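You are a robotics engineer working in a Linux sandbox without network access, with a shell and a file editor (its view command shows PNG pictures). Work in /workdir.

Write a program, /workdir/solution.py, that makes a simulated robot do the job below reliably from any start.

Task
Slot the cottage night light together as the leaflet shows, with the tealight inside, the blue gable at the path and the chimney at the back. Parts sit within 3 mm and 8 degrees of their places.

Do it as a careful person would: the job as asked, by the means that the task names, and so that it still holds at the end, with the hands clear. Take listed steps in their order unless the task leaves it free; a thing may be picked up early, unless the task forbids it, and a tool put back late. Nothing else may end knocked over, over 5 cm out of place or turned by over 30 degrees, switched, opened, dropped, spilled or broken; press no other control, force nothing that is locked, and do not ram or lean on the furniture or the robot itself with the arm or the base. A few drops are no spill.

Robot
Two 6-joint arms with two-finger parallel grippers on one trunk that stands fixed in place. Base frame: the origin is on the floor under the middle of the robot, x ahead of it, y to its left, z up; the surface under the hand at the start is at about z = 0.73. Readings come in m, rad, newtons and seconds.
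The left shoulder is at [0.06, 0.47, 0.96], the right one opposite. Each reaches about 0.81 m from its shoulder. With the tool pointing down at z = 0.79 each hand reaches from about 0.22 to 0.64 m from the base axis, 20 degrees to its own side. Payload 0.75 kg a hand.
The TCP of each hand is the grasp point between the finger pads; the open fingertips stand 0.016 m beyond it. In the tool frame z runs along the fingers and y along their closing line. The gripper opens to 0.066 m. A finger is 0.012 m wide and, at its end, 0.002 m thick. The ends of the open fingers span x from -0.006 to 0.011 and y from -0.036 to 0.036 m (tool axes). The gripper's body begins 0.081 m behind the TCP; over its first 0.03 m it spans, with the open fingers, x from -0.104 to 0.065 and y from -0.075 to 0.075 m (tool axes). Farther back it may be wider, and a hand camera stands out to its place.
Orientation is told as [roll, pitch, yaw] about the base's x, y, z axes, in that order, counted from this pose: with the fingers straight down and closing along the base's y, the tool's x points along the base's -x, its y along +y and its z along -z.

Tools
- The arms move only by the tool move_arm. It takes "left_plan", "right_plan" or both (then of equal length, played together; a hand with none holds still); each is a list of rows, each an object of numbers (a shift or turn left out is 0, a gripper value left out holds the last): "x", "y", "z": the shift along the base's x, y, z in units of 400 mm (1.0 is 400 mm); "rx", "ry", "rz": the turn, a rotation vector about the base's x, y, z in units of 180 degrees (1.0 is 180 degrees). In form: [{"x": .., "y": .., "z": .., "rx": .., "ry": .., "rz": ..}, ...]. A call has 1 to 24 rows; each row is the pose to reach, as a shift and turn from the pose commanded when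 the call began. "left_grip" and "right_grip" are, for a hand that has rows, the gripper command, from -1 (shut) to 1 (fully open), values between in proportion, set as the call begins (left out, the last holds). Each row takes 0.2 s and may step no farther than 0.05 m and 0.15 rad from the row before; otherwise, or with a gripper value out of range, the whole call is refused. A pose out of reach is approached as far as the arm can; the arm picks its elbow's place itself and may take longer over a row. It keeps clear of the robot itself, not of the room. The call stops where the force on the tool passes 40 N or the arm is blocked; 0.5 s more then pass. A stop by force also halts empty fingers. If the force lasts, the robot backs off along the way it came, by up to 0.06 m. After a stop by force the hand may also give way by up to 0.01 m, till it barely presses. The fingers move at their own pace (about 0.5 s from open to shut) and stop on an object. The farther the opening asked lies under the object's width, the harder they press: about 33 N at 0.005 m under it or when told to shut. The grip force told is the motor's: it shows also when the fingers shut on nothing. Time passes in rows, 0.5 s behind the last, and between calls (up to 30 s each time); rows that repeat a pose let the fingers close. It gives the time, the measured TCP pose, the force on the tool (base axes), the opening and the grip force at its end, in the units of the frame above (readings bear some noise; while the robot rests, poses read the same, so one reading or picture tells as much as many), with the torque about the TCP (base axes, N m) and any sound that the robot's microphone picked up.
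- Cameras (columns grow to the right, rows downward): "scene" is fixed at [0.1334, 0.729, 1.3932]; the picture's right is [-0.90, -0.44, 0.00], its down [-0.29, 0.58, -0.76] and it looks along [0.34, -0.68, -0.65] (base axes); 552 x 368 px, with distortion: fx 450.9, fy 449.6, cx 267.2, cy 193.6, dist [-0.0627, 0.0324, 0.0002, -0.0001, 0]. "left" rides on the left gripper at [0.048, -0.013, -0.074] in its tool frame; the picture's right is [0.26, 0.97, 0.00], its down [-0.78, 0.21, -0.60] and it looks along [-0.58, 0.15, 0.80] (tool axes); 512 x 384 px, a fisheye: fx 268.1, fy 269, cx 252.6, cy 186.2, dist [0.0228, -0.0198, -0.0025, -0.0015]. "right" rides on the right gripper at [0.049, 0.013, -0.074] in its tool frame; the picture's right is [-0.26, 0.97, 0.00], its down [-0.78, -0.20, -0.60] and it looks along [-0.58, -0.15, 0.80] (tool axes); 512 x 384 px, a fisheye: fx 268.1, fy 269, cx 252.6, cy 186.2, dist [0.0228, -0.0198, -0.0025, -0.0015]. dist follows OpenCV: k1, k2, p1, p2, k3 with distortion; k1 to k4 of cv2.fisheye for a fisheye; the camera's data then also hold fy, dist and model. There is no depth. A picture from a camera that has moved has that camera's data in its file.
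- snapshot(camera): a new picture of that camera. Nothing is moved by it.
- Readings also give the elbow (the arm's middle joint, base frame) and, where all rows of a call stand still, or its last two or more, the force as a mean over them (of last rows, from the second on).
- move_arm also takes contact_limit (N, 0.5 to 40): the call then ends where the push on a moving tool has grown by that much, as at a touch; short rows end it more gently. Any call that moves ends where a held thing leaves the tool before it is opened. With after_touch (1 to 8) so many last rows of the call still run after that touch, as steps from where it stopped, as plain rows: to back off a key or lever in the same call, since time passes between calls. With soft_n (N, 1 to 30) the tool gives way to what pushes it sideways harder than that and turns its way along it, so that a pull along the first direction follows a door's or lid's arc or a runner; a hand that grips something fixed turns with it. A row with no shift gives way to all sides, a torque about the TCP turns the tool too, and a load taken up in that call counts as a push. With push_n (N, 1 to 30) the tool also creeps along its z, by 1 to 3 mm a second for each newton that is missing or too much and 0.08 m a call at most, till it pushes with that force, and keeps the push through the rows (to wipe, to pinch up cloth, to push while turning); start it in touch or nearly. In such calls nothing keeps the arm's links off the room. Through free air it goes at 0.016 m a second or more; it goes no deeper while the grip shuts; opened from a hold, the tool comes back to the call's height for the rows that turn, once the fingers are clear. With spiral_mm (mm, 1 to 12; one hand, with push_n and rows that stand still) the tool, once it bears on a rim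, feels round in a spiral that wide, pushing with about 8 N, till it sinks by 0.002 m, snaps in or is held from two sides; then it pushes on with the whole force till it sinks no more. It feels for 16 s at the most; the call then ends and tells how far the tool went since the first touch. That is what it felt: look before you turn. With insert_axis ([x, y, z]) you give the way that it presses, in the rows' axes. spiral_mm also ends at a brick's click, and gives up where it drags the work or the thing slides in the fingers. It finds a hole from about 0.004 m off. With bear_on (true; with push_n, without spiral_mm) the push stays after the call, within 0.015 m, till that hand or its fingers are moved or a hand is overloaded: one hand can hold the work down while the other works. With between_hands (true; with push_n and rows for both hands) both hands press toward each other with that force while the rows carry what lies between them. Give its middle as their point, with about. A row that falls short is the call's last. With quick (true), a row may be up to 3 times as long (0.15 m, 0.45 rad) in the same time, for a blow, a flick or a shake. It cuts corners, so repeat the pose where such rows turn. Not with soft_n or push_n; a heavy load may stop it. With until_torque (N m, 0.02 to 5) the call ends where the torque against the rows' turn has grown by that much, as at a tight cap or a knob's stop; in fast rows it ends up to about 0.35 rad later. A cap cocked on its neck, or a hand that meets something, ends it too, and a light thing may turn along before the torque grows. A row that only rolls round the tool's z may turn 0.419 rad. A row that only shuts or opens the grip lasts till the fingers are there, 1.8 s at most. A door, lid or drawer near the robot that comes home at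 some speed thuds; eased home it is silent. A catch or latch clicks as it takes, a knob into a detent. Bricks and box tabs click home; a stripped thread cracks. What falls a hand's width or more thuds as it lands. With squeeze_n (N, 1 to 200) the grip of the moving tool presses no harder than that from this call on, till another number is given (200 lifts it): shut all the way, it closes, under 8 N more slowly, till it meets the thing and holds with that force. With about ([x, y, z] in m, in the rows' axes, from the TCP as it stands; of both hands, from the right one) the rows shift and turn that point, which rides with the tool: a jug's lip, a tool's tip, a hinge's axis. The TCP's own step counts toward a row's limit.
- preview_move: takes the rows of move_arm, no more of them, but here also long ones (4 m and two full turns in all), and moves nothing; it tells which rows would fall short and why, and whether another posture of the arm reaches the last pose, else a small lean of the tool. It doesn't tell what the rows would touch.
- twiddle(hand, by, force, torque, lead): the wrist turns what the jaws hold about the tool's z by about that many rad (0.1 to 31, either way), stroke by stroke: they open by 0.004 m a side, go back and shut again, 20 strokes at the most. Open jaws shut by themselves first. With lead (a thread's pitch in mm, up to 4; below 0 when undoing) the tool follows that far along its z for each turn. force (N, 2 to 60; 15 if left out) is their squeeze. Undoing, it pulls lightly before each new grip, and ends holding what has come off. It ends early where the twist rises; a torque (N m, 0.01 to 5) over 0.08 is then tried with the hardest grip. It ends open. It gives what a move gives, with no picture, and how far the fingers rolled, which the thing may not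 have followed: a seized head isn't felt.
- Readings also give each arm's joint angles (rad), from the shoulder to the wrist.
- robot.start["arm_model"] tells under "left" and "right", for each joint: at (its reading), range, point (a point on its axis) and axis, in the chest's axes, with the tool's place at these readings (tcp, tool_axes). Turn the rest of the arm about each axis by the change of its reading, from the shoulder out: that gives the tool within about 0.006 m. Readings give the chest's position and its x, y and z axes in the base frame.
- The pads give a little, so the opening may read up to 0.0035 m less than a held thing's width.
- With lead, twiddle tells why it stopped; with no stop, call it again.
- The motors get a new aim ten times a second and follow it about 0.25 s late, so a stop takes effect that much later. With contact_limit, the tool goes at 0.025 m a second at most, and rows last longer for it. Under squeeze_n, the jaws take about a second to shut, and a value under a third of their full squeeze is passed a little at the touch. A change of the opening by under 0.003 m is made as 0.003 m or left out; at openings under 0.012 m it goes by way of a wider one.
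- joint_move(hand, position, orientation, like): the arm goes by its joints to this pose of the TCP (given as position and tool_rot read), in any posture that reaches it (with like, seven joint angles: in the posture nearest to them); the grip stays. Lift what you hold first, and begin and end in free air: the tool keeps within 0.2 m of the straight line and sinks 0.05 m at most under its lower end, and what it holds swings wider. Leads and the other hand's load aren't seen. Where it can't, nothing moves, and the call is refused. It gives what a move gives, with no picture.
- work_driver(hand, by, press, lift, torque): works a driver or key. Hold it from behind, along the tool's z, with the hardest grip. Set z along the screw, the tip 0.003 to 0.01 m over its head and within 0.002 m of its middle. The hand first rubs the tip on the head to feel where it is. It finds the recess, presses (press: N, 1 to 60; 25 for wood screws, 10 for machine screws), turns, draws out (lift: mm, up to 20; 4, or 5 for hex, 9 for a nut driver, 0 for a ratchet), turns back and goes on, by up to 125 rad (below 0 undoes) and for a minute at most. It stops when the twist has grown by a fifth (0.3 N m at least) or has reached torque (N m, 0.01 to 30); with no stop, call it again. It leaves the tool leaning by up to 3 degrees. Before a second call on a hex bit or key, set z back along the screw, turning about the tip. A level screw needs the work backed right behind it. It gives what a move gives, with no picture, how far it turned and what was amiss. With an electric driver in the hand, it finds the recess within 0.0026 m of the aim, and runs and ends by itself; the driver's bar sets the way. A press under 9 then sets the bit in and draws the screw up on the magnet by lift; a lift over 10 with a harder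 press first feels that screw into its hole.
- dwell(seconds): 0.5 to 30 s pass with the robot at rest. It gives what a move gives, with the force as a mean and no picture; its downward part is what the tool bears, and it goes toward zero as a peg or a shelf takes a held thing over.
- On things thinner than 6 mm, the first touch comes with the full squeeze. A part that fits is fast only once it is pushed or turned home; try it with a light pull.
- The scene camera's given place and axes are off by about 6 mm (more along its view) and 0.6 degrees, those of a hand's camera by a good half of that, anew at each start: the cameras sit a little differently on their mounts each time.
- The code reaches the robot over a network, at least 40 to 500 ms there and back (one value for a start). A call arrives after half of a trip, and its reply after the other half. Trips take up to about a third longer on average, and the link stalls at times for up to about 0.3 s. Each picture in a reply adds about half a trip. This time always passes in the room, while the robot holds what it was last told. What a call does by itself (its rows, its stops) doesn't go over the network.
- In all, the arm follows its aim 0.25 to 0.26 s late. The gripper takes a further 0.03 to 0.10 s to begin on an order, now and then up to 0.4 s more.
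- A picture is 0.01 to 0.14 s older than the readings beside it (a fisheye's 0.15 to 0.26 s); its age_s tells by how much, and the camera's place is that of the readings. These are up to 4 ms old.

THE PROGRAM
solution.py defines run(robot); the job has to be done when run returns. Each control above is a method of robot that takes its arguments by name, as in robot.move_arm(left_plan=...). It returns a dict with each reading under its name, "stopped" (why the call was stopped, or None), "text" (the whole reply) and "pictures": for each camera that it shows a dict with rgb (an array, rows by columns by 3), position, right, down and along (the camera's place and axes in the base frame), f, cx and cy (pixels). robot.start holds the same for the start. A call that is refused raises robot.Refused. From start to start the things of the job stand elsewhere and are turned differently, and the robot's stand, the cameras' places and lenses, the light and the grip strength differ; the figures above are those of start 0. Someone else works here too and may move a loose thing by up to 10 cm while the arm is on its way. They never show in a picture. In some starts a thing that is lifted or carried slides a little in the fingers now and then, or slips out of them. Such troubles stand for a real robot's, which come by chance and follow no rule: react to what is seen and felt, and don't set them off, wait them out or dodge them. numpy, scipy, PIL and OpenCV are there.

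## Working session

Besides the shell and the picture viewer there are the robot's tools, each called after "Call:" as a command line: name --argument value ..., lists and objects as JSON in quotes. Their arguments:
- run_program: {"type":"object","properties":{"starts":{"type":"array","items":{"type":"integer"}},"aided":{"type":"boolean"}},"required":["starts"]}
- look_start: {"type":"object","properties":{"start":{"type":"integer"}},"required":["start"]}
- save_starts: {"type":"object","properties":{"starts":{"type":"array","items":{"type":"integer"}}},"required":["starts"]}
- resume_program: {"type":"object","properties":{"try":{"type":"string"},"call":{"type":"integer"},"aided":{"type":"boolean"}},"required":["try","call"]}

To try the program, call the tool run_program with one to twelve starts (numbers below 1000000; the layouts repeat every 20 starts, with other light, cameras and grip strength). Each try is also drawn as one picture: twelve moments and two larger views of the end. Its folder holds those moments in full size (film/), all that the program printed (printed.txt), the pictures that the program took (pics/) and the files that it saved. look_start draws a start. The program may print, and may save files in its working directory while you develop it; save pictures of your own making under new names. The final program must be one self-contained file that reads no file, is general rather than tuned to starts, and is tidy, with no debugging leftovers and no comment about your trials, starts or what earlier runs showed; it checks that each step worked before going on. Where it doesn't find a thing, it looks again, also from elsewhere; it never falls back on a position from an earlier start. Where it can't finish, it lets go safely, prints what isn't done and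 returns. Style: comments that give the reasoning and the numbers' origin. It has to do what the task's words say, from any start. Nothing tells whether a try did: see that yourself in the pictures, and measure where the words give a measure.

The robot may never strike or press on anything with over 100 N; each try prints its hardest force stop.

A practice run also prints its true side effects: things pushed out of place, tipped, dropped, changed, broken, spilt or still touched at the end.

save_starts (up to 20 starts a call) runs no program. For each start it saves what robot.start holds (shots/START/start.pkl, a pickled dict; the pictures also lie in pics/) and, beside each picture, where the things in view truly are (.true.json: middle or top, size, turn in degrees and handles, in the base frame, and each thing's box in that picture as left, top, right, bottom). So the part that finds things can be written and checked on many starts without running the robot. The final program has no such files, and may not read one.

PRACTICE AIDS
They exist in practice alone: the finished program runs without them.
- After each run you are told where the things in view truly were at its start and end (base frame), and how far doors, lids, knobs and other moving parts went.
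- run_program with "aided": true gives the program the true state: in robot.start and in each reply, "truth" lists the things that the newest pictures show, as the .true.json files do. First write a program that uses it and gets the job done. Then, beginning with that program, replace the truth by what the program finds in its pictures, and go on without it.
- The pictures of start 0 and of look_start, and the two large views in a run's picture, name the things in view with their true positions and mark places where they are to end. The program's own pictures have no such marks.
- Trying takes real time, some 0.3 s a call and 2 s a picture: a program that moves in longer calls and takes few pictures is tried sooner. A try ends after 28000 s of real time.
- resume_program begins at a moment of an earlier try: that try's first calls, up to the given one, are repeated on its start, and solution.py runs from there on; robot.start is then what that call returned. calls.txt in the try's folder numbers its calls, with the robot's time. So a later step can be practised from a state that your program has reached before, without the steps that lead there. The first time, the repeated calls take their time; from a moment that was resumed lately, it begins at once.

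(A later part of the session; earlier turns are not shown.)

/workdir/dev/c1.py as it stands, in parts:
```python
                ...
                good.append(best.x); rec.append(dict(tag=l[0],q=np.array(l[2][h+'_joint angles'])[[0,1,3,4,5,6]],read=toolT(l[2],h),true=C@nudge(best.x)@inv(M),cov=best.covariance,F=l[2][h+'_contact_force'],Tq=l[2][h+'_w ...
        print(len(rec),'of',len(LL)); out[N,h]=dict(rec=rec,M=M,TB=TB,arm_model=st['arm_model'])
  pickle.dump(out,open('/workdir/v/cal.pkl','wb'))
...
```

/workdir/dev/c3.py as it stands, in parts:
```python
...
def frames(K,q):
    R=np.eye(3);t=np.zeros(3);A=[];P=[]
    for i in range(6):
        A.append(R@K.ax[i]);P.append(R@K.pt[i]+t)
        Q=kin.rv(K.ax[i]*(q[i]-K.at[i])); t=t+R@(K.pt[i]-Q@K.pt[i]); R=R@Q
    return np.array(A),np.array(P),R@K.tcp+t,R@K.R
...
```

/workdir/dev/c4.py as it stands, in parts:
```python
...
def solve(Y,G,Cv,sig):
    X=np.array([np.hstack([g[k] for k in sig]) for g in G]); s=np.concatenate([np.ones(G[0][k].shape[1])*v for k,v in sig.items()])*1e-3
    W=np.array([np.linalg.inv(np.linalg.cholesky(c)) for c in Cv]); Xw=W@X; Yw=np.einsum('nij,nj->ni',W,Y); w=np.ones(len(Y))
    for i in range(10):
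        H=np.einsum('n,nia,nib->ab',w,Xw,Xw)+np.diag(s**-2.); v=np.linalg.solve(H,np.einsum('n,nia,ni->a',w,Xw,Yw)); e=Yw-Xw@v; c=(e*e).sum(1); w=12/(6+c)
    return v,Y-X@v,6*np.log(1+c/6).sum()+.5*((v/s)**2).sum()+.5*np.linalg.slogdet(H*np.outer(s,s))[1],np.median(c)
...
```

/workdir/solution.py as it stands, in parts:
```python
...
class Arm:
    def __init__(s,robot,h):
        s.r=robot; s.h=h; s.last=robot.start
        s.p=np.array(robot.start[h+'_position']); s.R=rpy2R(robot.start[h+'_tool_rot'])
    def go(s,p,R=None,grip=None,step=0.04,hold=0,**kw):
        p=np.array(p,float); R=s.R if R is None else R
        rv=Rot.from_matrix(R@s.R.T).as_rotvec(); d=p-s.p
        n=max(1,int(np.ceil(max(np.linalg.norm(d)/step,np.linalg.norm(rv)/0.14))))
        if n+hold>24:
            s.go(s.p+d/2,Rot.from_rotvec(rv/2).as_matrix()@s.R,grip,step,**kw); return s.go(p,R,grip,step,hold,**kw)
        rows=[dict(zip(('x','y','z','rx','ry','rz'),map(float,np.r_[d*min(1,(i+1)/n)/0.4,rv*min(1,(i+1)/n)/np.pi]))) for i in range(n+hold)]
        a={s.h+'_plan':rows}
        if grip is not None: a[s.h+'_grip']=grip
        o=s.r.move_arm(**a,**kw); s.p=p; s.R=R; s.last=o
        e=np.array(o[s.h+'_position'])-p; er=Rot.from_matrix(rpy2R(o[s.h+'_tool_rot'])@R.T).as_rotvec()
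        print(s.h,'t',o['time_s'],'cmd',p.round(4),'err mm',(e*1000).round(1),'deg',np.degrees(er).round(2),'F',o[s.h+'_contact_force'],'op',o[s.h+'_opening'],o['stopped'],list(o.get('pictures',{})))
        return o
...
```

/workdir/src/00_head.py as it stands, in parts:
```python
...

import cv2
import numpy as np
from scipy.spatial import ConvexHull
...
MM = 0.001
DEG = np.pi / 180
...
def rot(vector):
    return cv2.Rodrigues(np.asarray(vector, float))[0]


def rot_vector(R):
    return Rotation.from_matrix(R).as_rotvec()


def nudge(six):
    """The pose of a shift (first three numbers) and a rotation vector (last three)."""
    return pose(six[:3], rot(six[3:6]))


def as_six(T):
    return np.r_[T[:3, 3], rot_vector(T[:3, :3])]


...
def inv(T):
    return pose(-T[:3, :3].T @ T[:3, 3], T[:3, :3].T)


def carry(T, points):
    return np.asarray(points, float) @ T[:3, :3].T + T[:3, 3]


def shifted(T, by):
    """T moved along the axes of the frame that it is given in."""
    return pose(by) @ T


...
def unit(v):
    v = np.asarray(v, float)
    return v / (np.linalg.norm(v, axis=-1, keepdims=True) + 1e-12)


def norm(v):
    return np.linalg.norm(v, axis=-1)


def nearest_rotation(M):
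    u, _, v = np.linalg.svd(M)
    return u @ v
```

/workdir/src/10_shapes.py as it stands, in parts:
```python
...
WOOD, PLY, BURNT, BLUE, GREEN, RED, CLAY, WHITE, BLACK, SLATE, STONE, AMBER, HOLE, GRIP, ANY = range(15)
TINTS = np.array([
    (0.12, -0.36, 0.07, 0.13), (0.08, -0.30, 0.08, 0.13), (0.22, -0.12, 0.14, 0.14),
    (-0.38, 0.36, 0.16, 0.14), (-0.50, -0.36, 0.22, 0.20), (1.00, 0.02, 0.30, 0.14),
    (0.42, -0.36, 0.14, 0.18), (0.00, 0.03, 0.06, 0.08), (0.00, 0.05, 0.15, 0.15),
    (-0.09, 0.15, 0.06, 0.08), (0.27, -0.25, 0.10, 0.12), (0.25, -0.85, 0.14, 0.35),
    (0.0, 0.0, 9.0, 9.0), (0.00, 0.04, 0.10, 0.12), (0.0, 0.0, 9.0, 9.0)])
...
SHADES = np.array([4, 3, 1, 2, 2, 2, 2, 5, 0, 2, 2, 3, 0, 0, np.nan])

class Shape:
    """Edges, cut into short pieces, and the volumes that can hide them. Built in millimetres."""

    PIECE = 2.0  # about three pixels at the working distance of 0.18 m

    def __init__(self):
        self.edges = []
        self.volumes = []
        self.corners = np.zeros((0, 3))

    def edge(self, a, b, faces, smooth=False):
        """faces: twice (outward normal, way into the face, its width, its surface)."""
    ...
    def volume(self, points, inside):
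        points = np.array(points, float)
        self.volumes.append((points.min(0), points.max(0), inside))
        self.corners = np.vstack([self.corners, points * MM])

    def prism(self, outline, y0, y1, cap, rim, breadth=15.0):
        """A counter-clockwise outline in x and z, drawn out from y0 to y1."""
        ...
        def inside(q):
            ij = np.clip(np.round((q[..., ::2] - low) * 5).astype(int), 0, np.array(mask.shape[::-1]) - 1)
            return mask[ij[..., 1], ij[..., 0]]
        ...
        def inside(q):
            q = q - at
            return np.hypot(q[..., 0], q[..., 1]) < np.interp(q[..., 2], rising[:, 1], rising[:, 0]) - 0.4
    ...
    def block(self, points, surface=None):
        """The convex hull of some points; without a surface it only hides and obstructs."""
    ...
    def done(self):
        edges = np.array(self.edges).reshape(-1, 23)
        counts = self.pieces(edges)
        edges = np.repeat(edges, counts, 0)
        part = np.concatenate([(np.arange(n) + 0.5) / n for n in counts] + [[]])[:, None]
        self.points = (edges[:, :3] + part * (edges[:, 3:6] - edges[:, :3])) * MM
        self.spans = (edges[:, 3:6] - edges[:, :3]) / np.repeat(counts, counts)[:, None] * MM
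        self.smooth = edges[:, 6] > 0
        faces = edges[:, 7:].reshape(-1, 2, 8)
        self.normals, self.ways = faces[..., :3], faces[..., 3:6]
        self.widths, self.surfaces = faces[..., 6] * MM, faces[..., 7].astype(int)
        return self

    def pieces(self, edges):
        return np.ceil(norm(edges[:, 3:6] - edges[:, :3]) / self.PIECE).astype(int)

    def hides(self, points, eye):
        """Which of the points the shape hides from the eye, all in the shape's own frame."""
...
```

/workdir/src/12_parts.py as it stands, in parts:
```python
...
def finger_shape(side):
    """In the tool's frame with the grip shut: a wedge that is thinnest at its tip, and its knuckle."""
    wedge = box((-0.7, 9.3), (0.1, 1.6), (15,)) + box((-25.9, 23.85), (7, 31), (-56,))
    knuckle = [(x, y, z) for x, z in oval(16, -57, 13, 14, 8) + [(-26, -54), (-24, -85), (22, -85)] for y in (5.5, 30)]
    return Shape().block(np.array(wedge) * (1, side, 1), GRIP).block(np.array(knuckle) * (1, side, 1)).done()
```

```bash
cd /workdir; mkdir -p old; cp -r src old/src1; python - <<'E'
import re
s=open('src/00_head.py').read()
s=s.replace('''def carry(T, points):''','''def adjoint(T):
    """Turns a small shift and turn in T's own axes into a twist (shift at the origin, turn) outside."""
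    R = T[:3, :3]
    return np.block([[R, np.cross(T[:3, 3], R.T).T], [np.zeros((3, 3)), R]])


def between(A, B, share):
    """The pose that lies this share of the way from A to B."""
    turn = rot(rot_vector(B[:3, :3] @ A[:3, :3].T) * share)
    return pose(A[:3, 3] + share * (B[:3, 3] - A[:3, 3]), turn @ A[:3, :3])


def apart(A, B):
    """Distance and angle between two poses."""
    return norm(A[:3, 3] - B[:3, 3]), norm(rot_vector(A[:3, :3].T @ B[:3, :3]))


def carry(T, points):''')
s=s.replace('''    return np.asarray(points, float) @ T[:3, :3].T + T[:3, 3]''','''    """The points under the pose T, or under each of several poses."""
    shift = T[:3, 3] if T.ndim == 2 else T[..., None, :3, 3]
    return np.asarray(points, float) @ np.swapaxes(T[..., :3, :3], -1, -2) + shift''')
s=s.replace('''def nearest_rotation(M):
    u, _, v = np.linalg.svd(M)
    return u @ v''','''def swing(a, b):
    """The least rotation that turns the direction a into b."""
    axis = np.cross(unit(a), unit(b))
    return rot(unit(axis) * np.arctan2(norm(axis), unit(a) @ unit(b)))


def spread(x, y, z, about_x, about_y, about_z):
    """Six standard deviations, given in millimetres and degrees."""
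    return np.array([x * MM, y * MM, z * MM, about_x * DEG, about_y * DEG, about_z * DEG])''')
open('src/00_head.py','w').write(s)
s=open('src/10_shapes.py').read()
s=s.replace('''        self.corners = np.zeros((0, 3))
''','''        self.corners = np.zeros((0, 3))
        self.bounds = []  # for each volume, how far it reaches along each of the BEARINGS
''').replace('''        self.corners = np.vstack([self.corners, points * MM])
''','''        self.corners = np.vstack([self.corners, points * MM])
        self.bounds.append((points * MM @ BEARINGS.T).max(0))
''').replace('''

class Shape:''','''BEARINGS = unit([way for way in product((-1, 0, 1), repeat=3) if any(way)])


class Shape:''',1).replace('''        counts = self.pieces(edges)
''','''        counts = np.ceil(norm(edges[:, 3:6] - edges[:, :3]) / self.PIECE).astype(int)
''').replace('''    def pieces(self, edges):
        return np.ceil(norm(edges[:, 3:6] - edges[:, :3]) / self.PIECE).astype(int)
''','''    def distance(self, points):
        """How far the points (own frame) are from the shape at least; negative inside."""
        reach = points @ BEARINGS.T
        return np.min([(reach - bounds).max(-1) for bounds in self.bounds], axis=0)
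''').replace('''faces[..., 7].astype(int)
''','''faces[..., 7].astype(int)
        self.middle = (self.corners.min(0) + self.corners.max(0)) / 2
        self.radius = norm(self.corners - self.middle).max()
''')
open('src/10_shapes.py','w').write(s)
s=open('src/00_head.py').read().replace('import cv2\n','from itertools import product\n\nimport cv2\n'); open('src/00_head.py','w').write(s)
E
cat > src/15_belief.py <<'E'


# ---------------------------------------------------------------------------------------------
# Belief: one Kalman filter holds the errors of both arms, of their cameras and of all things
# ---------------------------------------------------------------------------------------------

class Belief:
    def __init__(self):
        self.frames = []
        self.covariance = np.zeros((0, 0))

    def root(self):
        """A matrix that turns independent unit errors into errors of all the frames."""
        values, vectors = np.linalg.eigh(self.covariance)
        return vectors[:, values > 1e-11] * np.sqrt(values[values > 1e-11])

    def correct(self, change, covariance):
        for frame in self.frames:
            frame.absorb(change[frame.slot])
        self.covariance = covariance

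    def observe(self, frame, seen, camera, doubt):
        """The camera, taken to be where it is believed, saw the frame at the pose seen."""
        slope = adjoint(inv(frame.pose())) @ (frame.twists() - camera.twists())
        gain = self.covariance @ slope.T @ np.linalg.inv(slope @ self.covariance @ slope.T + np.diag(doubt ** 2))
        self.correct(gain @ as_six(inv(frame.pose()) @ seen), self.covariance - gain @ slope @ self.covariance)

    def saved(self):
        return self.covariance.copy(), [dict(vars(frame)) for frame in self.frames]

    def restore(self, saved):
        self.covariance = saved[0].copy()
        for frame, fields in zip(self.frames, saved[1]):
            vars(frame).update(fields)


class Frame:
    """A pose in its parent's frame, with six errors in the belief: a shift and a turn in its own axes."""

    def __init__(self, belief, parent=None, local=np.eye(4), doubt=np.zeros(6)):
        self.belief = belief
        self.slot = slice(len(belief.covariance), len(belief.covariance) + 6)
        belief.frames.append(self)
        belief.covariance = np.pad(belief.covariance, (0, 6))
        self.attach(parent, local, doubt)

    def attach(self, parent, local, doubt):
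        self.parent, self.local = parent, local
        self.fade(0)
        self.loosen(doubt)

    def fade(self, kept):
        self.belief.covariance[self.slot] *= kept
        self.belief.covariance[:, self.slot] *= kept

    def loosen(self, doubt):
        self.belief.covariance[self.slot, self.slot] += np.diag(np.square(doubt))

    def absorb(self, change):
        self.local = self.local @ nudge(change)

    def pose(self, change=None):
        local = self.local if change is None else self.local @ nudge(change[self.slot])
        return local if self.parent is None else self.parent.pose(change) @ local

    def twists(self, change=None):
        """How the frame moves in the room with each error of the belief."""
        twists = np.zeros((6, len(self.belief.covariance))) if self.parent is None else self.parent.twists(change)
        twists[:, self.slot] = adjoint(self.pose(change))
        return twists

    def doubt(self, other):
        """The standard deviations of this frame's pose against another's, in its own axes."""
        slope = adjoint(inv(self.pose())) @ (self.twists() - other.twists())
        return np.sqrt(np.diag(slope @ self.belief.covariance @ slope.T).clip(0))


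class Body(Frame):
    """A frame with a shape. It hides and obstructs only while its place is known."""

    def __init__(self, belief, name, shape, parent=None):
        super().__init__(belief, parent)
        self.name, self.shape, self.known = name, shape, parent is not None

    def middle(self):
        return carry(self.pose(), self.shape.middle)
E
cat > src/20_vision.py <<'E'


# ---------------------------------------------------------------------------------------------
# Vision: shapes are fitted to the edges in the hand cameras' pictures
# ---------------------------------------------------------------------------------------------

def sample(image, uv):
    """The image at these pixel places, of any leading shape."""
    flat_uv = uv.reshape(len(uv), -1, 2).astype(np.float32)
    values = cv2.remap(image, flat_uv, None, cv2.INTER_LINEAR, borderMode=cv2.BORDER_REPLICATE)
    return values.reshape(uv.shape[:-1] + image.shape[2:])


def tint(rgb):
    logs = np.log(rgb + 8.0)  # the 8 keeps the grain of dark pixels from passing for colour
    return logs[..., ::2] - logs[..., 1:2]


def likeness(tints, surfaces):
    """0 to 1: how well these tints go with these surfaces."""
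    known = TINTS[surfaces]
    return np.exp(-0.5 * (((tints - known[..., :2]) / known[..., 2:]) ** 2).sum(-1))


def table_tint(rgb):
    """The commonest tint among the light pixels is that of the grey table."""
    small = cv2.blur(rgb.astype(np.float32), (5, 5))[::3, ::3].reshape(-1, 3)
    tints = tint(small[(small.max(1) < 250) & (small[:, 1] > np.percentile(small[:, 1], 55))])
    middle = np.array([0.0, -0.05])
    for width in (0.08, 0.05, 0.03, 0.03, 0.03):
        weights = np.exp(-0.5 * (norm(tints - middle) / width) ** 2) + 1e-12
        middle = weights @ tints / weights.sum()
    return middle


def hidden(points, eye, screens):
    """Which points the screens, each a shape and its pose, hide from the eye."""
    result = np.zeros(len(points), bool)
    sight = unit(points - eye)
    for shape, T in screens:
        middle = carry(T, shape.middle) - eye
        k = np.nonzero(~result & (middle @ middle - (sight @ middle) ** 2 < shape.radius ** 2))[0]
        if len(k):
            result[k] = shape.hides(carry(inv(T), points[k]), carry(inv(T), eye))
    return result


class Lens:
    """OpenCV's fisheye."""

    def __init__(self, data):
        self.focal = np.array([data["f"], data["fy"]])
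        self.centre = np.array([data["cx"], data["cy"]])
        self.bend = np.asarray(data["dist"], float)
        self.size = np.array(data["rgb"].shape[1::-1])

    def pixels(self, points):
        across = np.hypot(points[..., 0], points[..., 1]) + 1e-12
        angle = np.arctan2(across, points[..., 2]).clip(0, 1.3)
        scale = angle * (1 + angle ** 2 * np.polyval(self.bend[::-1], angle ** 2)) / across
        return points[..., :2] * scale[..., None] * self.focal + self.centre

    def shows(self, points, screens=(), border=4):
        """Which points lie in the picture and behind no screen, all in the camera's frame."""
        uv = self.pixels(points)
        seen = (uv > border).all(1) & (uv < self.size - 1 - border).all(1)
        seen &= norm((uv - self.centre) / self.focal) < 0.98  # farther out the lens goes black
        seen[seen] = ~hidden(points[seen], np.zeros(3), screens)
        return seen


class Picture:
    """A picture with its colour cast taken out, and the frame of the camera that took it."""

    def __init__(self, rgb, cast, lens, camera):
        self.rgb = (rgb * np.exp([-cast[0], 0, -cast[1]])).astype(np.float32)
        self.lens, self.camera = lens, camera


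class Edges:
    """The visible pieces of one shape's edges, and the steps in the picture that may be theirs."""

    def __init__(self, picture, shape, T, screens):
        self.picture = picture
        lens = picture.lens
        sight = inv(T)[:3, 3] - shape.points
        distance = norm(sight)
        facing = np.einsum("nij,nj->ni", shape.normals, sight) / distance[:, None]
        with np.errstate(invalid="ignore"):
            wide = shape.widths * facing * lens.focal[0] / distance[:, None]  # in pixels
        front = facing > 0
        k = np.nonzero(np.where(shape.smooth, front[:, 0] != front[:, 1], front.any(1)))[0]
        k = k[lens.shows(carry(T, shape.points[k]), screens)]
        # Side a is the face that shows wider; side b is the other face, or what lies behind.
        a = np.argmax(np.where(front[k], wide[k], -1), axis=1)
        wide_a, wide_b = wide[k, a], np.where(front[k, 1 - a], wide[k, 1 - a], np.inf)
        surfaces = np.c_[shape.surfaces[k, a], np.where(front[k, 1 - a] & (wide_b > 0.7), shape.surfaces[k, 1 - a], ANY)]
        points = carry(T, shape.points[k])
        uv = lens.pixels(points)
        along = lens.pixels(points + shape.spans[k] @ T[:3, :3].T) - uv
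        inward = lens.pixels(points + shape.ways[k, a] @ T[:3, :3].T * 1e-4) - uv
        across = unit(along)[:, ::-1] * (1, -1)
        across *= np.where((across * inward).sum(1) > 0, -1, 1)[:, None]
        # A face that shows narrower than two pixels melts into its neighbours.
        keep = (wide_a > 2) & ((wide_b > 2) | (wide_b <= 0.7)) & (norm(along) > 0.5)
        self.index, self.uv, self.across, self.surfaces = k[keep], uv[keep], across[keep], surfaces[keep]
        self.weights = np.minimum(norm(along[keep]) / 3, 1)
        # Faces of one paint may be lit alike, so their crease need not show.
        self.telling = self.weights * (self.surfaces[:, 0] != self.surfaces[:, 1])
        points = points[keep]
        pull = np.stack([((lens.pixels(points + step) - self.uv) * self.across).sum(1)
                         for step in np.eye(3) * 1e-5], axis=1) / 1e-5
        self.by_twist = np.hstack([pull, np.cross(points, pull)])  # pixels across, for a twist in the camera's frame

    def search(self, reach):
        """Keeps for each piece the three likeliest steps within reach (pixels) across it."""
        steps = np.arange(-np.ceil(reach) - 2.5, np.ceil(reach) + 2.6, 0.5)
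        line = self.uv[:, None] + steps[:, None] * self.across[:, None]
        along = self.across[:, None, ::-1] * (1, -1)
        colours = sum(sample(self.picture.rgb, line + k * along) for k in (-1, 0, 1)) / 3
        slope = norm(colours[:, 2:] - colours[:, :-2])[:, 2:-2] + norm(colours[:, 4:] - colours[:, :-4])[:, 1:-1] / 2
        before, here, after = slope[:, :-2], slope[:, 1:-1], slope[:, 2:]
        side_a, side_b = colours[:, :-8], colours[:, 8:]
        strength = here / (colours[:, 4:-4].mean(-1) + 30)
        score = strength ** 2 / (strength ** 2 + 0.15 ** 2) * ((here > before) & (here >= after))
        inner, outer = self.surfaces.T[:, :, None]
        score *= (0.03 + 0.97 * likeness(tint(side_a), inner) ** 0.5) * (0.03 + 0.97 * likeness(tint(side_b), outer) ** 0.5)
        # An outline seldom has the same strong paint behind it; such a step is rather a crease.
        score *= 1 - 0.7 * ((outer == ANY) & np.isin(inner, (RED, GREEN, BLUE, CLAY))) * likeness(tint(side_b), inner) ** 0.5
        rank = SHADES[inner] - SHADES[outer]
        lighter = np.where(np.isin(inner, (GRIP, BLACK)) & (outer == ANY), -1, np.where(np.abs(rank) >= 2, np.sign(rank), 0))
        score *= np.where((side_a - side_b).sum(-1) * lighter < 0, 0.03, 1)
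        peak = steps[4:-4] + 0.25 * ((before - after) / np.minimum(before - 2 * here + after, -1e-6)).clip(-1, 1)
        best = np.argsort(-score, axis=1)[:, :3]
        self.offsets, self.scores = np.take_along_axis(peak, best, 1), np.take_along_axis(score, best, 1)


class Fit:
    """Finds the change of the belief that lays the wanted bodies' edges on the pictures' edges.

    It works on x, the errors counted in their standard deviations. The belief stays as it is until
    accept() is called. With a seed above 0 the search begins at a random place within the doubt.
    """

    STRAY = 0.08  # a step that scores less than this is as likely to be clutter

    def __init__(self, pictures, wanted, seed=0):
        self.pictures, self.wanted, self.belief = pictures, wanted, wanted[0].belief
        self.root = self.belief.root()
        self.random = np.random.default_rng(seed)
        self.x = self.random.normal(size=self.root.shape[1]) * (0.8 if seed else 0)
        self.information = np.eye(len(self.x))
        self.hits = np.zeros(0, bool)
        for step, size in ((self.sweep, 1), (self.sweep, 0.3), (self.polish, 1.2), (self.polish, 0.6)):
            if not self.linearise(size if step == self.sweep else 0):
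                break
            step(size)

    def linearise(self, share):
        change = self.root @ self.x
        poses = {body: body.pose(change) for body in self.belief.frames
                 if isinstance(body, Body) and (body.known or body in self.wanted)}
        self.found, slopes = [], []
        for picture in self.pictures:
            view = inv(picture.camera.pose(change))
            screens = getattr(picture, "screens", None) or [(body.shape, view @ T) for body, T in poses.items()]
            for body in self.wanted:
                edges = Edges(picture, body.shape, view @ poses[body], screens)
                if len(edges.uv):
                    twists = adjoint(view) @ (body.twists(change) - picture.camera.twists(change))
                    slopes.append(edges.by_twist @ (twists @ self.root))
                    edges.search(np.clip(2.5 * share * np.percentile(norm(slopes[-1]), 80), 3, 24))
                    self.found.append((body, edges))
        if self.found:
            self.slope = np.vstack(slopes)  # pixels for each standard deviation
            self.offsets, self.scores, self.weights = (np.concatenate([getattr(edges, field) for _, edges in self.found])
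                                                       for field in ("offsets", "scores", "weights"))
        return self.found

    def sweep(self, share):
        """Tries many x at once and draws them together, so that a wrong edge can't trap the fit."""
        k = self.random.permutation(len(self.slope))[:400]
        _, sizes, ways = np.linalg.svd(self.slope[k] / np.sqrt(len(k)), full_matrices=False)
        ways = ways[:min(10, np.sum(sizes * share > 0.35))]  # the few ways in which the doubt shows
        if not len(ways):
            return
        slope, offsets, scores = (a.astype(np.float32) for a in (self.slope[k] @ ways.T, self.offsets[k], self.scores[k]))
        weights = self.weights[k] * len(self.slope) / len(k)
        middle, root = np.zeros(len(ways)), np.eye(len(ways)) * share
        for _ in range(7):
            tries = middle + self.random.normal(size=(300, len(middle))) @ root.T
            tries[0] = middle
            blur = max(1.0, 0.35 * np.median(norm(slope @ root)))
            miss = ((tries @ slope.T).astype(np.float32)[..., None] - offsets) / np.float32(blur)
            merit = (scores / (1 + miss * miss)).max(-1) @ weights / 2 - 0.5 * ((tries + ways @ self.x) ** 2).sum(1)
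            best = tries[np.argsort(-merit)[:30]]
            middle = best.mean(0)
            root = np.linalg.cholesky(0.75 * np.atleast_2d(np.cov(best.T)) + 0.25 * root @ root.T)
        self.x += middle @ ways

    def polish(self, blur):
        """Least squares on the steps near the edges, each weighted by how likely it is the right one."""
        move = np.zeros(len(self.x))
        for _ in range(6):
            miss = self.offsets - (self.slope @ move)[:, None]
            trust = self.scores * np.exp(-0.5 * (miss / blur) ** 2)
            trust /= trust.sum(1, keepdims=True) + self.STRAY
            # Neighbouring pieces share their errors, so each counts as good to one pixel only.
            self.information = self.slope.T @ ((self.weights * trust.sum(1))[:, None] * self.slope) + np.eye(len(move))
            move += np.linalg.solve(self.information, self.slope.T @ (self.weights * (trust * miss).sum(1)) - move - self.x)
        self.x += move
        self.hits = (self.scores * (np.abs(miss) < 1.0)).max(1) > 0.15

    def count(self, body):
        """How many pieces of the body's edges were found, and how many should show."""
        found = total = first = 0
        for other, edges in self.found:
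            if other is body:
                found += edges.telling @ self.hits[first:first + len(edges.uv)]
                total += edges.telling.sum()
            first += len(edges.uv)
        return found, total

    def support(self, body):
        """The share of the body's edges that were found; a few pieces alone don't count for much."""
        found, total = self.count(body)
        return found / (total + 4)

    def merit(self):
        return sum(2 * found - total for found, total in map(self.count, self.wanted)) - 0.5 * self.x @ self.x

    def accept(self):
        self.belief.correct(self.root @ self.x, self.root @ np.linalg.solve(self.information, self.root.T))
E
```

```text
(no output)
```

```bash
cd /workdir; sed -i 's/screens = getattr(picture, "screens", None) or \[/screens = [/' src/20_vision.py
cat > src/30_arm.py <<'E'


# ---------------------------------------------------------------------------------------------
# Kinematics, from robot.start["arm_model"]. All joints at 0 point the arm straight up.
# ---------------------------------------------------------------------------------------------

UPPER_ARM, FOREARM, HAND = np.array([0.0596, 0, 0.3]), 0.3, 0.1997
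STRETCH = 0.592  # from shoulder to wrist; the robot gives up about 0.006 m farther out
# The joints' ranges less a margin for their errors. The wrist always bends one way and stays clear
# of straight, so the robot's own choice of joint angles is the one that is planned here.
LOWEST, HIGHEST = np.array([-2.0, -1.2, 0.3, -1.9, 0.3, -2.93]), np.array([2.0, 1.17, 2.75, 1.9, 2.1, 2.93])
DOWNWARD = np.diag([-1.0, 1, -1])  # the tool's axes at roll = pitch = yaw = 0


def about(axis, angle):
    """Rotations about y (axis 1) or z (axis 2) for any number of angles."""
    i, j = (axis + 1) % 3, (axis + 2) % 3
    R = np.zeros(np.shape(angle) + (3, 3))
    R[..., axis, axis] = 1
    R[..., i, i] = R[..., j, j] = np.cos(angle)
    R[..., j, i], R[..., i, j] = np.sin(angle), -np.sin(angle)
    return R


JOINT_AXES = (2, 1, 1, 2, 1, 2)


def links(q):
    """Each link's rotation, the elbow and the wrist, seen from the shoulder."""
    turns = [about(2, q[..., 0])]
    for joint in range(1, 6):
        turns.append(turns[-1] @ about(JOINT_AXES[joint], q[..., joint]))
    elbow = turns[1] @ UPPER_ARM
    return turns, elbow, elbow + FOREARM * turns[2][..., 2]


def forward(q):
    turns, _, wrist = links(q)
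    T = np.zeros(q.shape[:-1] + (4, 4))
    T[..., :3, :3], T[..., :3, 3], T[..., 3, 3] = turns[5], wrist + HAND * turns[5][..., 2], 1
    return T


def joint_twists(q):
    turns, elbow, wrist = links(q)
    axes = np.array([R[:, axis] for R, axis in zip(turns, JOINT_AXES)])
    return np.vstack([np.cross([0 * elbow, 0 * elbow, elbow, wrist, wrist, wrist], axes).T, axes.T])


def inverse(T):
    """The joint angles for poses seen from the shoulder; the elbow is straight where they lie too far."""
    x, y, z = np.moveaxis(T[..., :3, 3] - HAND * T[..., :3, 2], -1, 0)
    upper, crook = norm(UPPER_ARM), np.arctan2(UPPER_ARM[0], UPPER_ARM[2])
    bend = np.arccos(((x * x + y * y + z * z - upper ** 2 - FOREARM ** 2) / (2 * upper * FOREARM)).clip(-1, 1))
    waist = np.arctan2(y, x)
    lift = np.arctan2(np.hypot(x, y), z) - np.arctan2(FOREARM * np.sin(bend), upper + FOREARM * np.cos(bend)) - crook
    M = np.swapaxes(about(2, waist) @ about(1, lift + bend + crook), -1, -2) @ T[..., :3, :3]
    return np.stack([waist, lift, bend + crook, np.arctan2(M[..., 1, 2], M[..., 0, 2]),
                     np.arccos(M[..., 2, 2].clip(-1, 1)), np.arctan2(M[..., 2, 1], -M[..., 2, 0])], -1)


def allowed(q, spare=0.0):
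    """Whether the arm can stand so, with so many radians to spare at each joint."""
    return (q > LOWEST + spare).all(-1) & (q < HIGHEST - spare).all(-1) & (norm(links(q)[2]) < STRETCH - 0.05 * spare)


def tool_pose(x, y, z, yaw=0.0, pitch=0.0, roll=0.0):
    return pose((x, y, z), Rotation.from_euler("xyz", [roll, pitch, yaw]).as_matrix() @ DOWNWARD)


class Chain(Frame):
    """The joints. Their zeros are off by up to some degrees; local holds those six offsets."""

    angles = np.zeros(6)

    def absorb(self, change):
        self.local = self.local + change

    def true_angles(self, change):
        return self.angles + self.local + (0 if change is None else change[self.slot])

    def pose(self, change=None):
        return self.parent.pose(change) @ forward(self.true_angles(change))

    def twists(self, change=None):
        twists = self.parent.twists(change)
        twists[:, self.slot] = adjoint(self.parent.pose(change)) @ joint_twists(self.true_angles(change))
        return twists


# ---------------------------------------------------------------------------------------------
# A hand: its readings, its camera and its moves
# ---------------------------------------------------------------------------------------------

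FULLY_OPEN = 0.066
PINCH = np.array([4.2, 0, 13]) * MM  # where the fingertips meet, in the tool's frame


class Trouble(Exception):
    """A step didn't work. The text says what was seen or felt."""


class Hand:
    # What the model of the arm leaves unexplained, and the travel over which that changes.
    LEFT_OVER, LEFT_OVER_TRAVEL = spread(0.6, 0.6, 0.6, 0.12, 0.12, 0.12), 0.15
    # Friction: a joint starts to move only when its command is this far (rad) ahead of it.
    PLAY = np.array([3, 16, 9, 3, 4.5, 3]) * 1e-3

    def __init__(self, robot, belief, name):
        self.robot, self.name, self.side = robot, name, 1 if name == "left" else -1
        self.origin = pose((0.06, 0.47 * self.side, 0.96))
        self.shoulder = Frame(belief, None, self.origin, spread(3, 3, 2, 0.2, 0.2, 0.2))
        self.chain = Chain(belief, self.shoulder, np.zeros(6), np.array([1.0, 0.5, 0.5, 2.5, 2.5, 2.5]) * DEG)
        self.tool = Frame(belief, self.chain, np.eye(4), self.LEFT_OVER)
        self.fingers = [Body(belief, "finger", finger_shape(side), self.tool) for side in (-1, 1)]
        self.housing = Body(belief, "gripper", housing_shape(), self.tool)
        self.read(robot.start)
        data = robot.start["pictures"][name]
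        given = pose(data["position"], Rotation.from_matrix(np.c_[data["right"], data["down"], data["along"]]).as_matrix())
        self.camera = Frame(belief, self.tool, inv(self.origin @ forward(self.angles)) @ given,
                            spread(2.2, 2.2, 3.7, 0.35, 0.35, 0.35))
        self.lens, self.casts = Lens(data), []
        self.held = None
        self.command = None  # the commanded joint angles, once they are known
        self.sag = np.zeros(6)  # command less reading, in the middle of the play
        self.play = self.PLAY.copy()

    @property
    def angles(self):
        return self.chain.angles

    def read(self, reply):
        roll, pitch, yaw = reply[self.name + "_tool_rot"]
        angles = inverse(inv(self.origin) @ tool_pose(*reply[self.name + "_position"], yaw, pitch, roll))
        distance, angle = apart(forward(angles), forward(self.angles))
        self.chain.angles = angles
        kept = np.exp(-((distance + 0.1 * angle) / self.LEFT_OVER_TRAVEL) ** 1.5 - 0.02)
        self.tool.local = nudge(as_six(self.tool.local) * kept)
        self.tool.fade(kept)
        self.tool.loosen(self.LEFT_OVER * np.sqrt(1 - kept ** 2))
        self.opening = max(reply[self.name + "_opening"], 0.0)
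        self.force = np.array(reply[self.name + "_contact_force"])
        for finger, side in zip(self.fingers, (-1, 1)):
            finger.local = pose((0, side * self.opening / 2, 0))

    def pose(self, angles=None):
        """Where the tool truly is, or would be at these readings."""
        return self.shoulder.pose() @ forward((self.angles if angles is None else angles) + self.chain.local) @ self.tool.local

    def angles_for(self, T):
        return inverse(inv(self.shoulder.pose()) @ T @ inv(self.tool.local)) - self.chain.local

    def develop(self, rgb):
        if len(self.casts) < 7:
            self.casts.append(table_tint(rgb))
        return Picture(rgb, np.median(self.casts, axis=0), self.lens, self.camera)

    def snapshot(self):
        return self.develop(self.robot.snapshot(camera=self.name)["pictures"][self.name]["rgb"])

    def take_over(self):
        """Rows count from the commanded pose, which isn't told; a joint move to where the hand is sets it."""
        T = self.origin @ forward(self.angles + self.sag)
        reply = self.robot.joint_move(hand=self.name, position=T[:3, 3].tolist(),
                                      orientation=Rotation.from_matrix(T[:3, :3] @ DOWNWARD).as_euler("xyz").tolist())
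        self.command = self.angles + self.sag
        self.read(reply)

    def send(self, commands, **options):
        """Plays commanded joint angles, a row each, putting in rows where a step would be too long."""
        poses = [forward(self.command)]
        for T in forward(np.array(commands)):
            distance, angle = apart(poses[-1], T)
            count = int(max(distance / 0.048, angle / 0.145)) + 1
            poses += [between(poses[-1], T, (i + 1) / count) for i in range(count)]
        for first in range(0, len(poses) - 1, 24):
            start = poses[first]
            rows = [np.r_[(T[:3, 3] - start[:3, 3]) / 0.4, rot_vector(T[:3, :3] @ start[:3, :3].T) / np.pi]
                    for T in poses[first + 1:first + 25]]
            plan = [dict(zip(("x", "y", "z", "rx", "ry", "rz"), row.tolist())) for row in rows]
            reply = self.robot.move_arm(**{self.name + "_plan": plan}, **options)
            self.read(reply)
            if reply["stopped"]:
                break
        self.command = np.array(commands[-1])
        return reply

    def follow(self, path, rest=1, **options):
        """Moves through joint angles with each command ahead of its joint by the play, so that friction doesn't hold it back."""
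        before = last = self.angles
        lead = (self.command - before - self.sag).clip(-self.play, self.play)
        commands = []
        for angles in path:
            # Steps under 0.3 mrad are within the noise of the readings.
            moving = np.abs(angles - last) > 3e-4
            lead = np.where(moving, np.sign(angles - last) * self.play, lead)
            last = np.where(moving, angles, last)
            commands.append(angles + self.sag + lead)
        reply = self.send(commands + commands[-1:] * rest, **options)
        # A joint that moved shows how long its command has to be; one that is stuck shows that it is too short.
        miss = (path[-1] - self.angles).clip(-0.02, 0.02)
        self.sag = self.sag + np.where(np.abs(lead) >= self.play, miss, 0)
        return reply

    def line(self, T, step=0.02):
        """Joint angles along the straight way to a pose."""
        start = self.pose()
        distance, angle = apart(start, T)
        count = int(max(distance / step, angle / 0.1)) + 1
        return self.angles_for(np.array([between(start, T, (i + 1) / count) for i in range(count)]))

    def grip(self, opening, **options):
        return self.send([self.command] * 4, **{self.name + "_grip": float(np.clip(2 * opening / FULLY_OPEN - 1, -1, 1))}, **options)
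E
cat >> src/12_parts.py <<'E'


HOUSING = [((-22, 22), (-75, 75), (-112, -81)), ((-104, -45), (-32, 32), (-150, -100)), ((25, 65), (-28, 28), (-102, -78)),
           ((-45, 30), (-32, 32), (-225, -112))]  # the fingers' rail, the two cameras and the wrist


def housing_shape():
    shape = Shape()
    for sides in HOUSING[:2] + HOUSING[3:]:  # without the block that the hand's own lens lies in
        shape.block(box(*sides))
    return shape.done()
E
cat > dev/hooks.py <<'E'


# ===== development hooks (never part of the final file) =====
import pickle, time, traceback
np.set_printoptions(linewidth=200,suppress=True,precision=2)
LOGF=open('log.txt','w'); CALLS=[]; MOVES=[]; TRUTH={}; COUNT=[0]; DRAW=[True]
def log(*a): print('[%d]'%len(CALLS),*a,file=LOGF,flush=True)
class Recorder:
    def __init__(s,robot):
        s.r=robot; s.start=robot.start; s.Refused=robot.Refused; s.note(robot.start)
    def note(s,o):
        if o.get('truth'): TRUTH['now']=o['truth']; TRUTH.setdefault('start',o['truth'])
    def __getattr__(s,name):
        def call(**kw):
            try: o=getattr(s.r,name)(**kw)
            except s.Refused as e: CALLS.append((name,kw,str(e))); log('REFUSED',name,e); raise
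            s.note(o); c=dict(o)
            if c.get('pictures'): c['pictures']={k:{**v,'rgb':cv2.imencode('.png',v['rgb'])[1]} for k,v in c['pictures'].items()}
            CALLS.append((name,kw,c))
            if o.get('stopped') and name!='snapshot': log('STOPPED',o['stopped'])
            for line in o['text'].split('\n'):
                if 'sound' in line or 'heard' in line: log('SOUND',line)
            return o
        return call
def draw(fit,i=0,s=1.5):
    pc=fit.pictures[i]; im=cv2.resize(pc.rgb.clip(0,255).astype(np.uint8),None,fx=s,fy=s,interpolation=cv2.INTER_CUBIC); first=0
    for b,e in fit.found:
        if e.picture is pc:
            for uv,h in zip(e.uv,fit.hits[first:first+len(e.uv)]):
                cv2.circle(im,tuple(np.round(((uv+.5)*s-.5)*16).astype(int)),11,(0,255,255) if h else (255,0,255),-1,cv2.LINE_AA,4)
        first+=len(e.uv)
    return np.ascontiguousarray(im[::-1,::-1])
def show(fit,tag):
    COUNT[0]+=1
    log('fit%03d'%COUNT[0],tag,' '.join('%s %.2f(%d)'%(b.name,fit.support(b),fit.count(b)[1]) for b in fit.wanted),'chi %.1f'%(fit.x@fit.x))
    if DRAW[0]: cv2.imwrite('f%03d.jpg'%COUNT[0],np.hstack([draw(fit,i) for i in range(len(fit.pictures))])[...,::-1],[1,88])
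_accept=Fit.accept
def accept(s): show(s,'ok'); _accept(s)
Fit.accept=accept
_send=Hand.send
def send(s,commands,**o):
    a=s.angles; c0=s.command; r=_send(s,commands,**o); MOVES.append((s.name,len(CALLS),a,c0,np.array(commands),s.angles,s.force,s.opening,o,s.sag.copy(),s.play.copy())); return r
Hand.send=send
def mm(T): return np.r_[T[:3,3]*1e3,rot_vector(T[:3,:3])/DEG]
def dev_run(body,robot):
    r=Recorder(robot); t=time.time()
    try: body(r)
    except Exception: log(traceback.format_exc()); print(traceback.format_exc()[-600:])
    finally: log('cpu',time.process_time(),'wall',time.time()-t); pickle.dump(dict(start=robot.start,calls=CALLS,moves=MOVES),open('rec.pkl','wb'))
E
cat > build.py <<'E'
"""build.py            -> final solution.py
build.py dev [x.py]  -> with hooks (and an experiment that defines run)"""
import sys,glob
s=''.join(open(f).read() for f in sorted(glob.glob('/workdir/src/*.py')))
if len(sys.argv)>1:
    s+=open('/workdir/dev/hooks.py').read()
    for f in sys.argv[2:]: s+='\n'+open(f).read()
    s+='\n_run=run\ndef run(robot): dev_run(_run,robot)\n'
open('/workdir/solution.py','w').write(s); compile(s,'solution.py','exec')
E
cat > dev/x1.py <<'E'
def run(robot):
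    B=Belief(); rng=np.random.default_rng(0)
    for name in('left','right'):
        h=Hand(robot,B,name); log('start',h.angles*1e3); h.take_over(); log('sync',(h.command-h.angles)*1e3)
        s=h.side
        h.follow(h.line(tool_pose(.36,.3*s,1.0),.04))
        for P in[(.33,.03*s,.86,0),(.33,0,.80,-s*1.5),(.5,.3*s,.85,-1),(.3,.25*s,.87,1)]:
            P=list(P); P[2]+=.03
            h.follow(h.line(tool_pose(P[0],P[1],.95,P[3]),.04)); T=tool_pose(*P); h.follow(h.line(T)); g=h.angles_for(T)
            log(name,'arrive',(g-h.angles)*1e3)
            r=robot.dwell(seconds=1); a=h.angles; h.read(r); log('  dwell',(h.angles-a)*1e3)
            for k in range(8):
                T2=shifted(T,rng.normal(size=3)*.001)@nudge(np.r_[0,0,0,rng.normal(size=3)*.005]) if k<6 else shifted(T,(0,0,-.008*(k-5))); g=h.angles_for(T2); log('  want',(g-h.angles)*1e3)
                for i in range(3):
                    h.follow(h.line(T2,.004)); log('     miss',(g-h.angles)*1e3,'mm',(T2[:3,3]-h.pose()[:3,3])*1e3,'sag',h.sag*1e3)
            h.follow(h.line(tool_pose(P[0],P[1],.95,P[3]),.04))
        h.follow(h.line(tool_pose(.36,.3*s,1.0),.04))
E
python build.py dev dev/x1.py
```

```text
(no output)
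```

Call:
run_program --starts '[0,1]'

```text
start 0: the program ran to its end; ended at 284 s after 231 calls; force stops 0; side effects: none; picture: runs/008_start0/film.png
truly, at the start (base frame, m): cottage base middle [0.483, -0.01, 0.738], turned -95.0 degrees; door gable middle [0.476, 0.388, 0.783], turned -78.0 degrees; side wall panel middle [0.41, 0.374, 0.76], turned -78.0 degrees; tabbed tree half middle [0.348, 0.36, 0.769], turned -78.0 degrees; picket fence middle [0.288, 0.348, 0.753], turned -78.0 degrees; window gable middle [0.501, 0.27, 0.783], turned -78.0 degrees; side wall panel middle [0.435, 0.256, 0.76], turned -78.0 degrees; tabbed tree half middle [0.373, 0.243, 0.769], turned -78.0 degrees; picket fence middle [0.313, 0.23, 0.753], turned -78.0 degrees; pointed tree half middle [0.443, -0.36, 0.769], turned -91.0 degrees; pointed tree half middle [0.508, -0.361, 0.769], turned -91.0 degrees; battery tealight middle [0.464, -0.259, 0.762], turned -98.0 degrees; cottage roof middle [0.583, -0.396, 0.772], turned -73.0 degrees; chimney pot middle [0.596, -0.224, 0.743], turned 88.0 degrees; snowman figure middle [0.432, -0.471, 0.755], turned -146.0 degrees; roof board middle [0.415, -0.284, 0.736], turned -91.0 degrees
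truly, at the end (base frame, m): cottage base middle [0.483, -0.01, 0.738], turned -95.0 degrees; door gable middle [0.476, 0.388, 0.783], turned -78.0 degrees; side wall panel middle [0.41, 0.374, 0.76], turned -78.0 degrees; tabbed tree half middle [0.348, 0.36, 0.769], turned -78.0 degrees; picket fence middle [0.288, 0.348, 0.753], turned -78.0 degrees; window gable middle [0.501, 0.27, 0.783], turned -78.0 degrees; side wall panel middle [0.435, 0.256, 0.76], turned -78.0 degrees; tabbed tree half middle [0.373, 0.243, 0.769], turned -78.0 degrees; picket fence middle [0.313, 0.23, 0.753], turned -78.0 degrees; pointed tree half middle [0.443, -0.36, 0.769], turned -91.0 degrees; pointed tree half middle [0.508, -0.361, 0.769], turned -91.0 degrees; battery tealight middle [0.464, -0.259, 0.762], turned -98.0 degrees; cottage roof middle [0.583, -0.396, 0.772], turned -73.0 degrees; chimney pot middle [0.596, -0.224, 0.743], turned 88.0 degrees; snowman figure middle [0.432, -0.471, 0.755], turned -146.0 degrees; wall board middle [0.394, 0.309, 0.736], turned -78.0 degrees

start 1: the program ran to its end; ended at 292 s after 231 calls; force stops 0; side effects: none; picture: runs/008_start1/film.png
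truly, at the start (base frame, m): cottage base middle [0.491, 0.024, 0.738], turned -91.0 degrees; door gable middle [0.554, 0.367, 0.783], turned -90.0 degrees; side wall panel middle [0.487, 0.368, 0.76], turned -90.0 degrees; tabbed tree half middle [0.424, 0.368, 0.769], turned -90.0 degrees; picket fence middle [0.362, 0.368, 0.753], turned -90.0 degrees; window gable middle [0.554, 0.247, 0.783], turned -90.0 degrees; side wall panel middle [0.487, 0.248, 0.76], turned -90.0 degrees; tabbed tree half middle [0.423, 0.248, 0.769], turned -90.0 degrees; picket fence middle [0.362, 0.248, 0.753], turned -90.0 degrees; pointed tree half middle [0.474, -0.351, 0.769], turned -89.0 degrees; pointed tree half middle [0.539, -0.35, 0.769], turned -89.0 degrees; battery tealight middle [0.403, -0.161, 0.762], turned -107.0 degrees; cottage roof middle [0.516, -0.187, 0.772], turned 84.0 degrees; chimney pot middle [0.321, -0.267, 0.755], turned 133.0 degrees; snowman figure middle [0.459, -0.501, 0.755], turned 132.0 degrees; roof board middle [0.443, -0.277, 0.736], turned -89.0 degrees
truly, at the end (base frame, m): cottage base middle [0.491, 0.024, 0.738], turned -91.0 degrees; door gable middle [0.554, 0.367, 0.783], turned -90.0 degrees; side wall panel middle [0.487, 0.368, 0.76], turned -90.0 degrees; tabbed tree half middle [0.424, 0.368, 0.769], turned -90.0 degrees; picket fence middle [0.362, 0.368, 0.753], turned -90.0 degrees; window gable middle [0.554, 0.247, 0.783], turned -90.0 degrees; side wall panel middle [0.487, 0.248, 0.76], turned -90.0 degrees; tabbed tree half middle [0.423, 0.248, 0.769], turned -90.0 degrees; picket fence middle [0.362, 0.248, 0.753], turned -90.0 degrees; pointed tree half middle [0.474, -0.351, 0.769], turned -89.0 degrees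; pointed tree half middle [0.539, -0.35, 0.769], turned -89.0 degrees; battery tealight middle [0.403, -0.161, 0.762], turned -107.0 degrees; cottage roof middle [0.516, -0.187, 0.772], turned 84.0 degrees; chimney pot middle [0.321, -0.267, 0.755], turned 133.0 degrees; snowman figure middle [0.459, -0.501, 0.755], turned 132.0 degrees; roof board middle [0.443, -0.277, 0.736], turned -89.0 degrees
```

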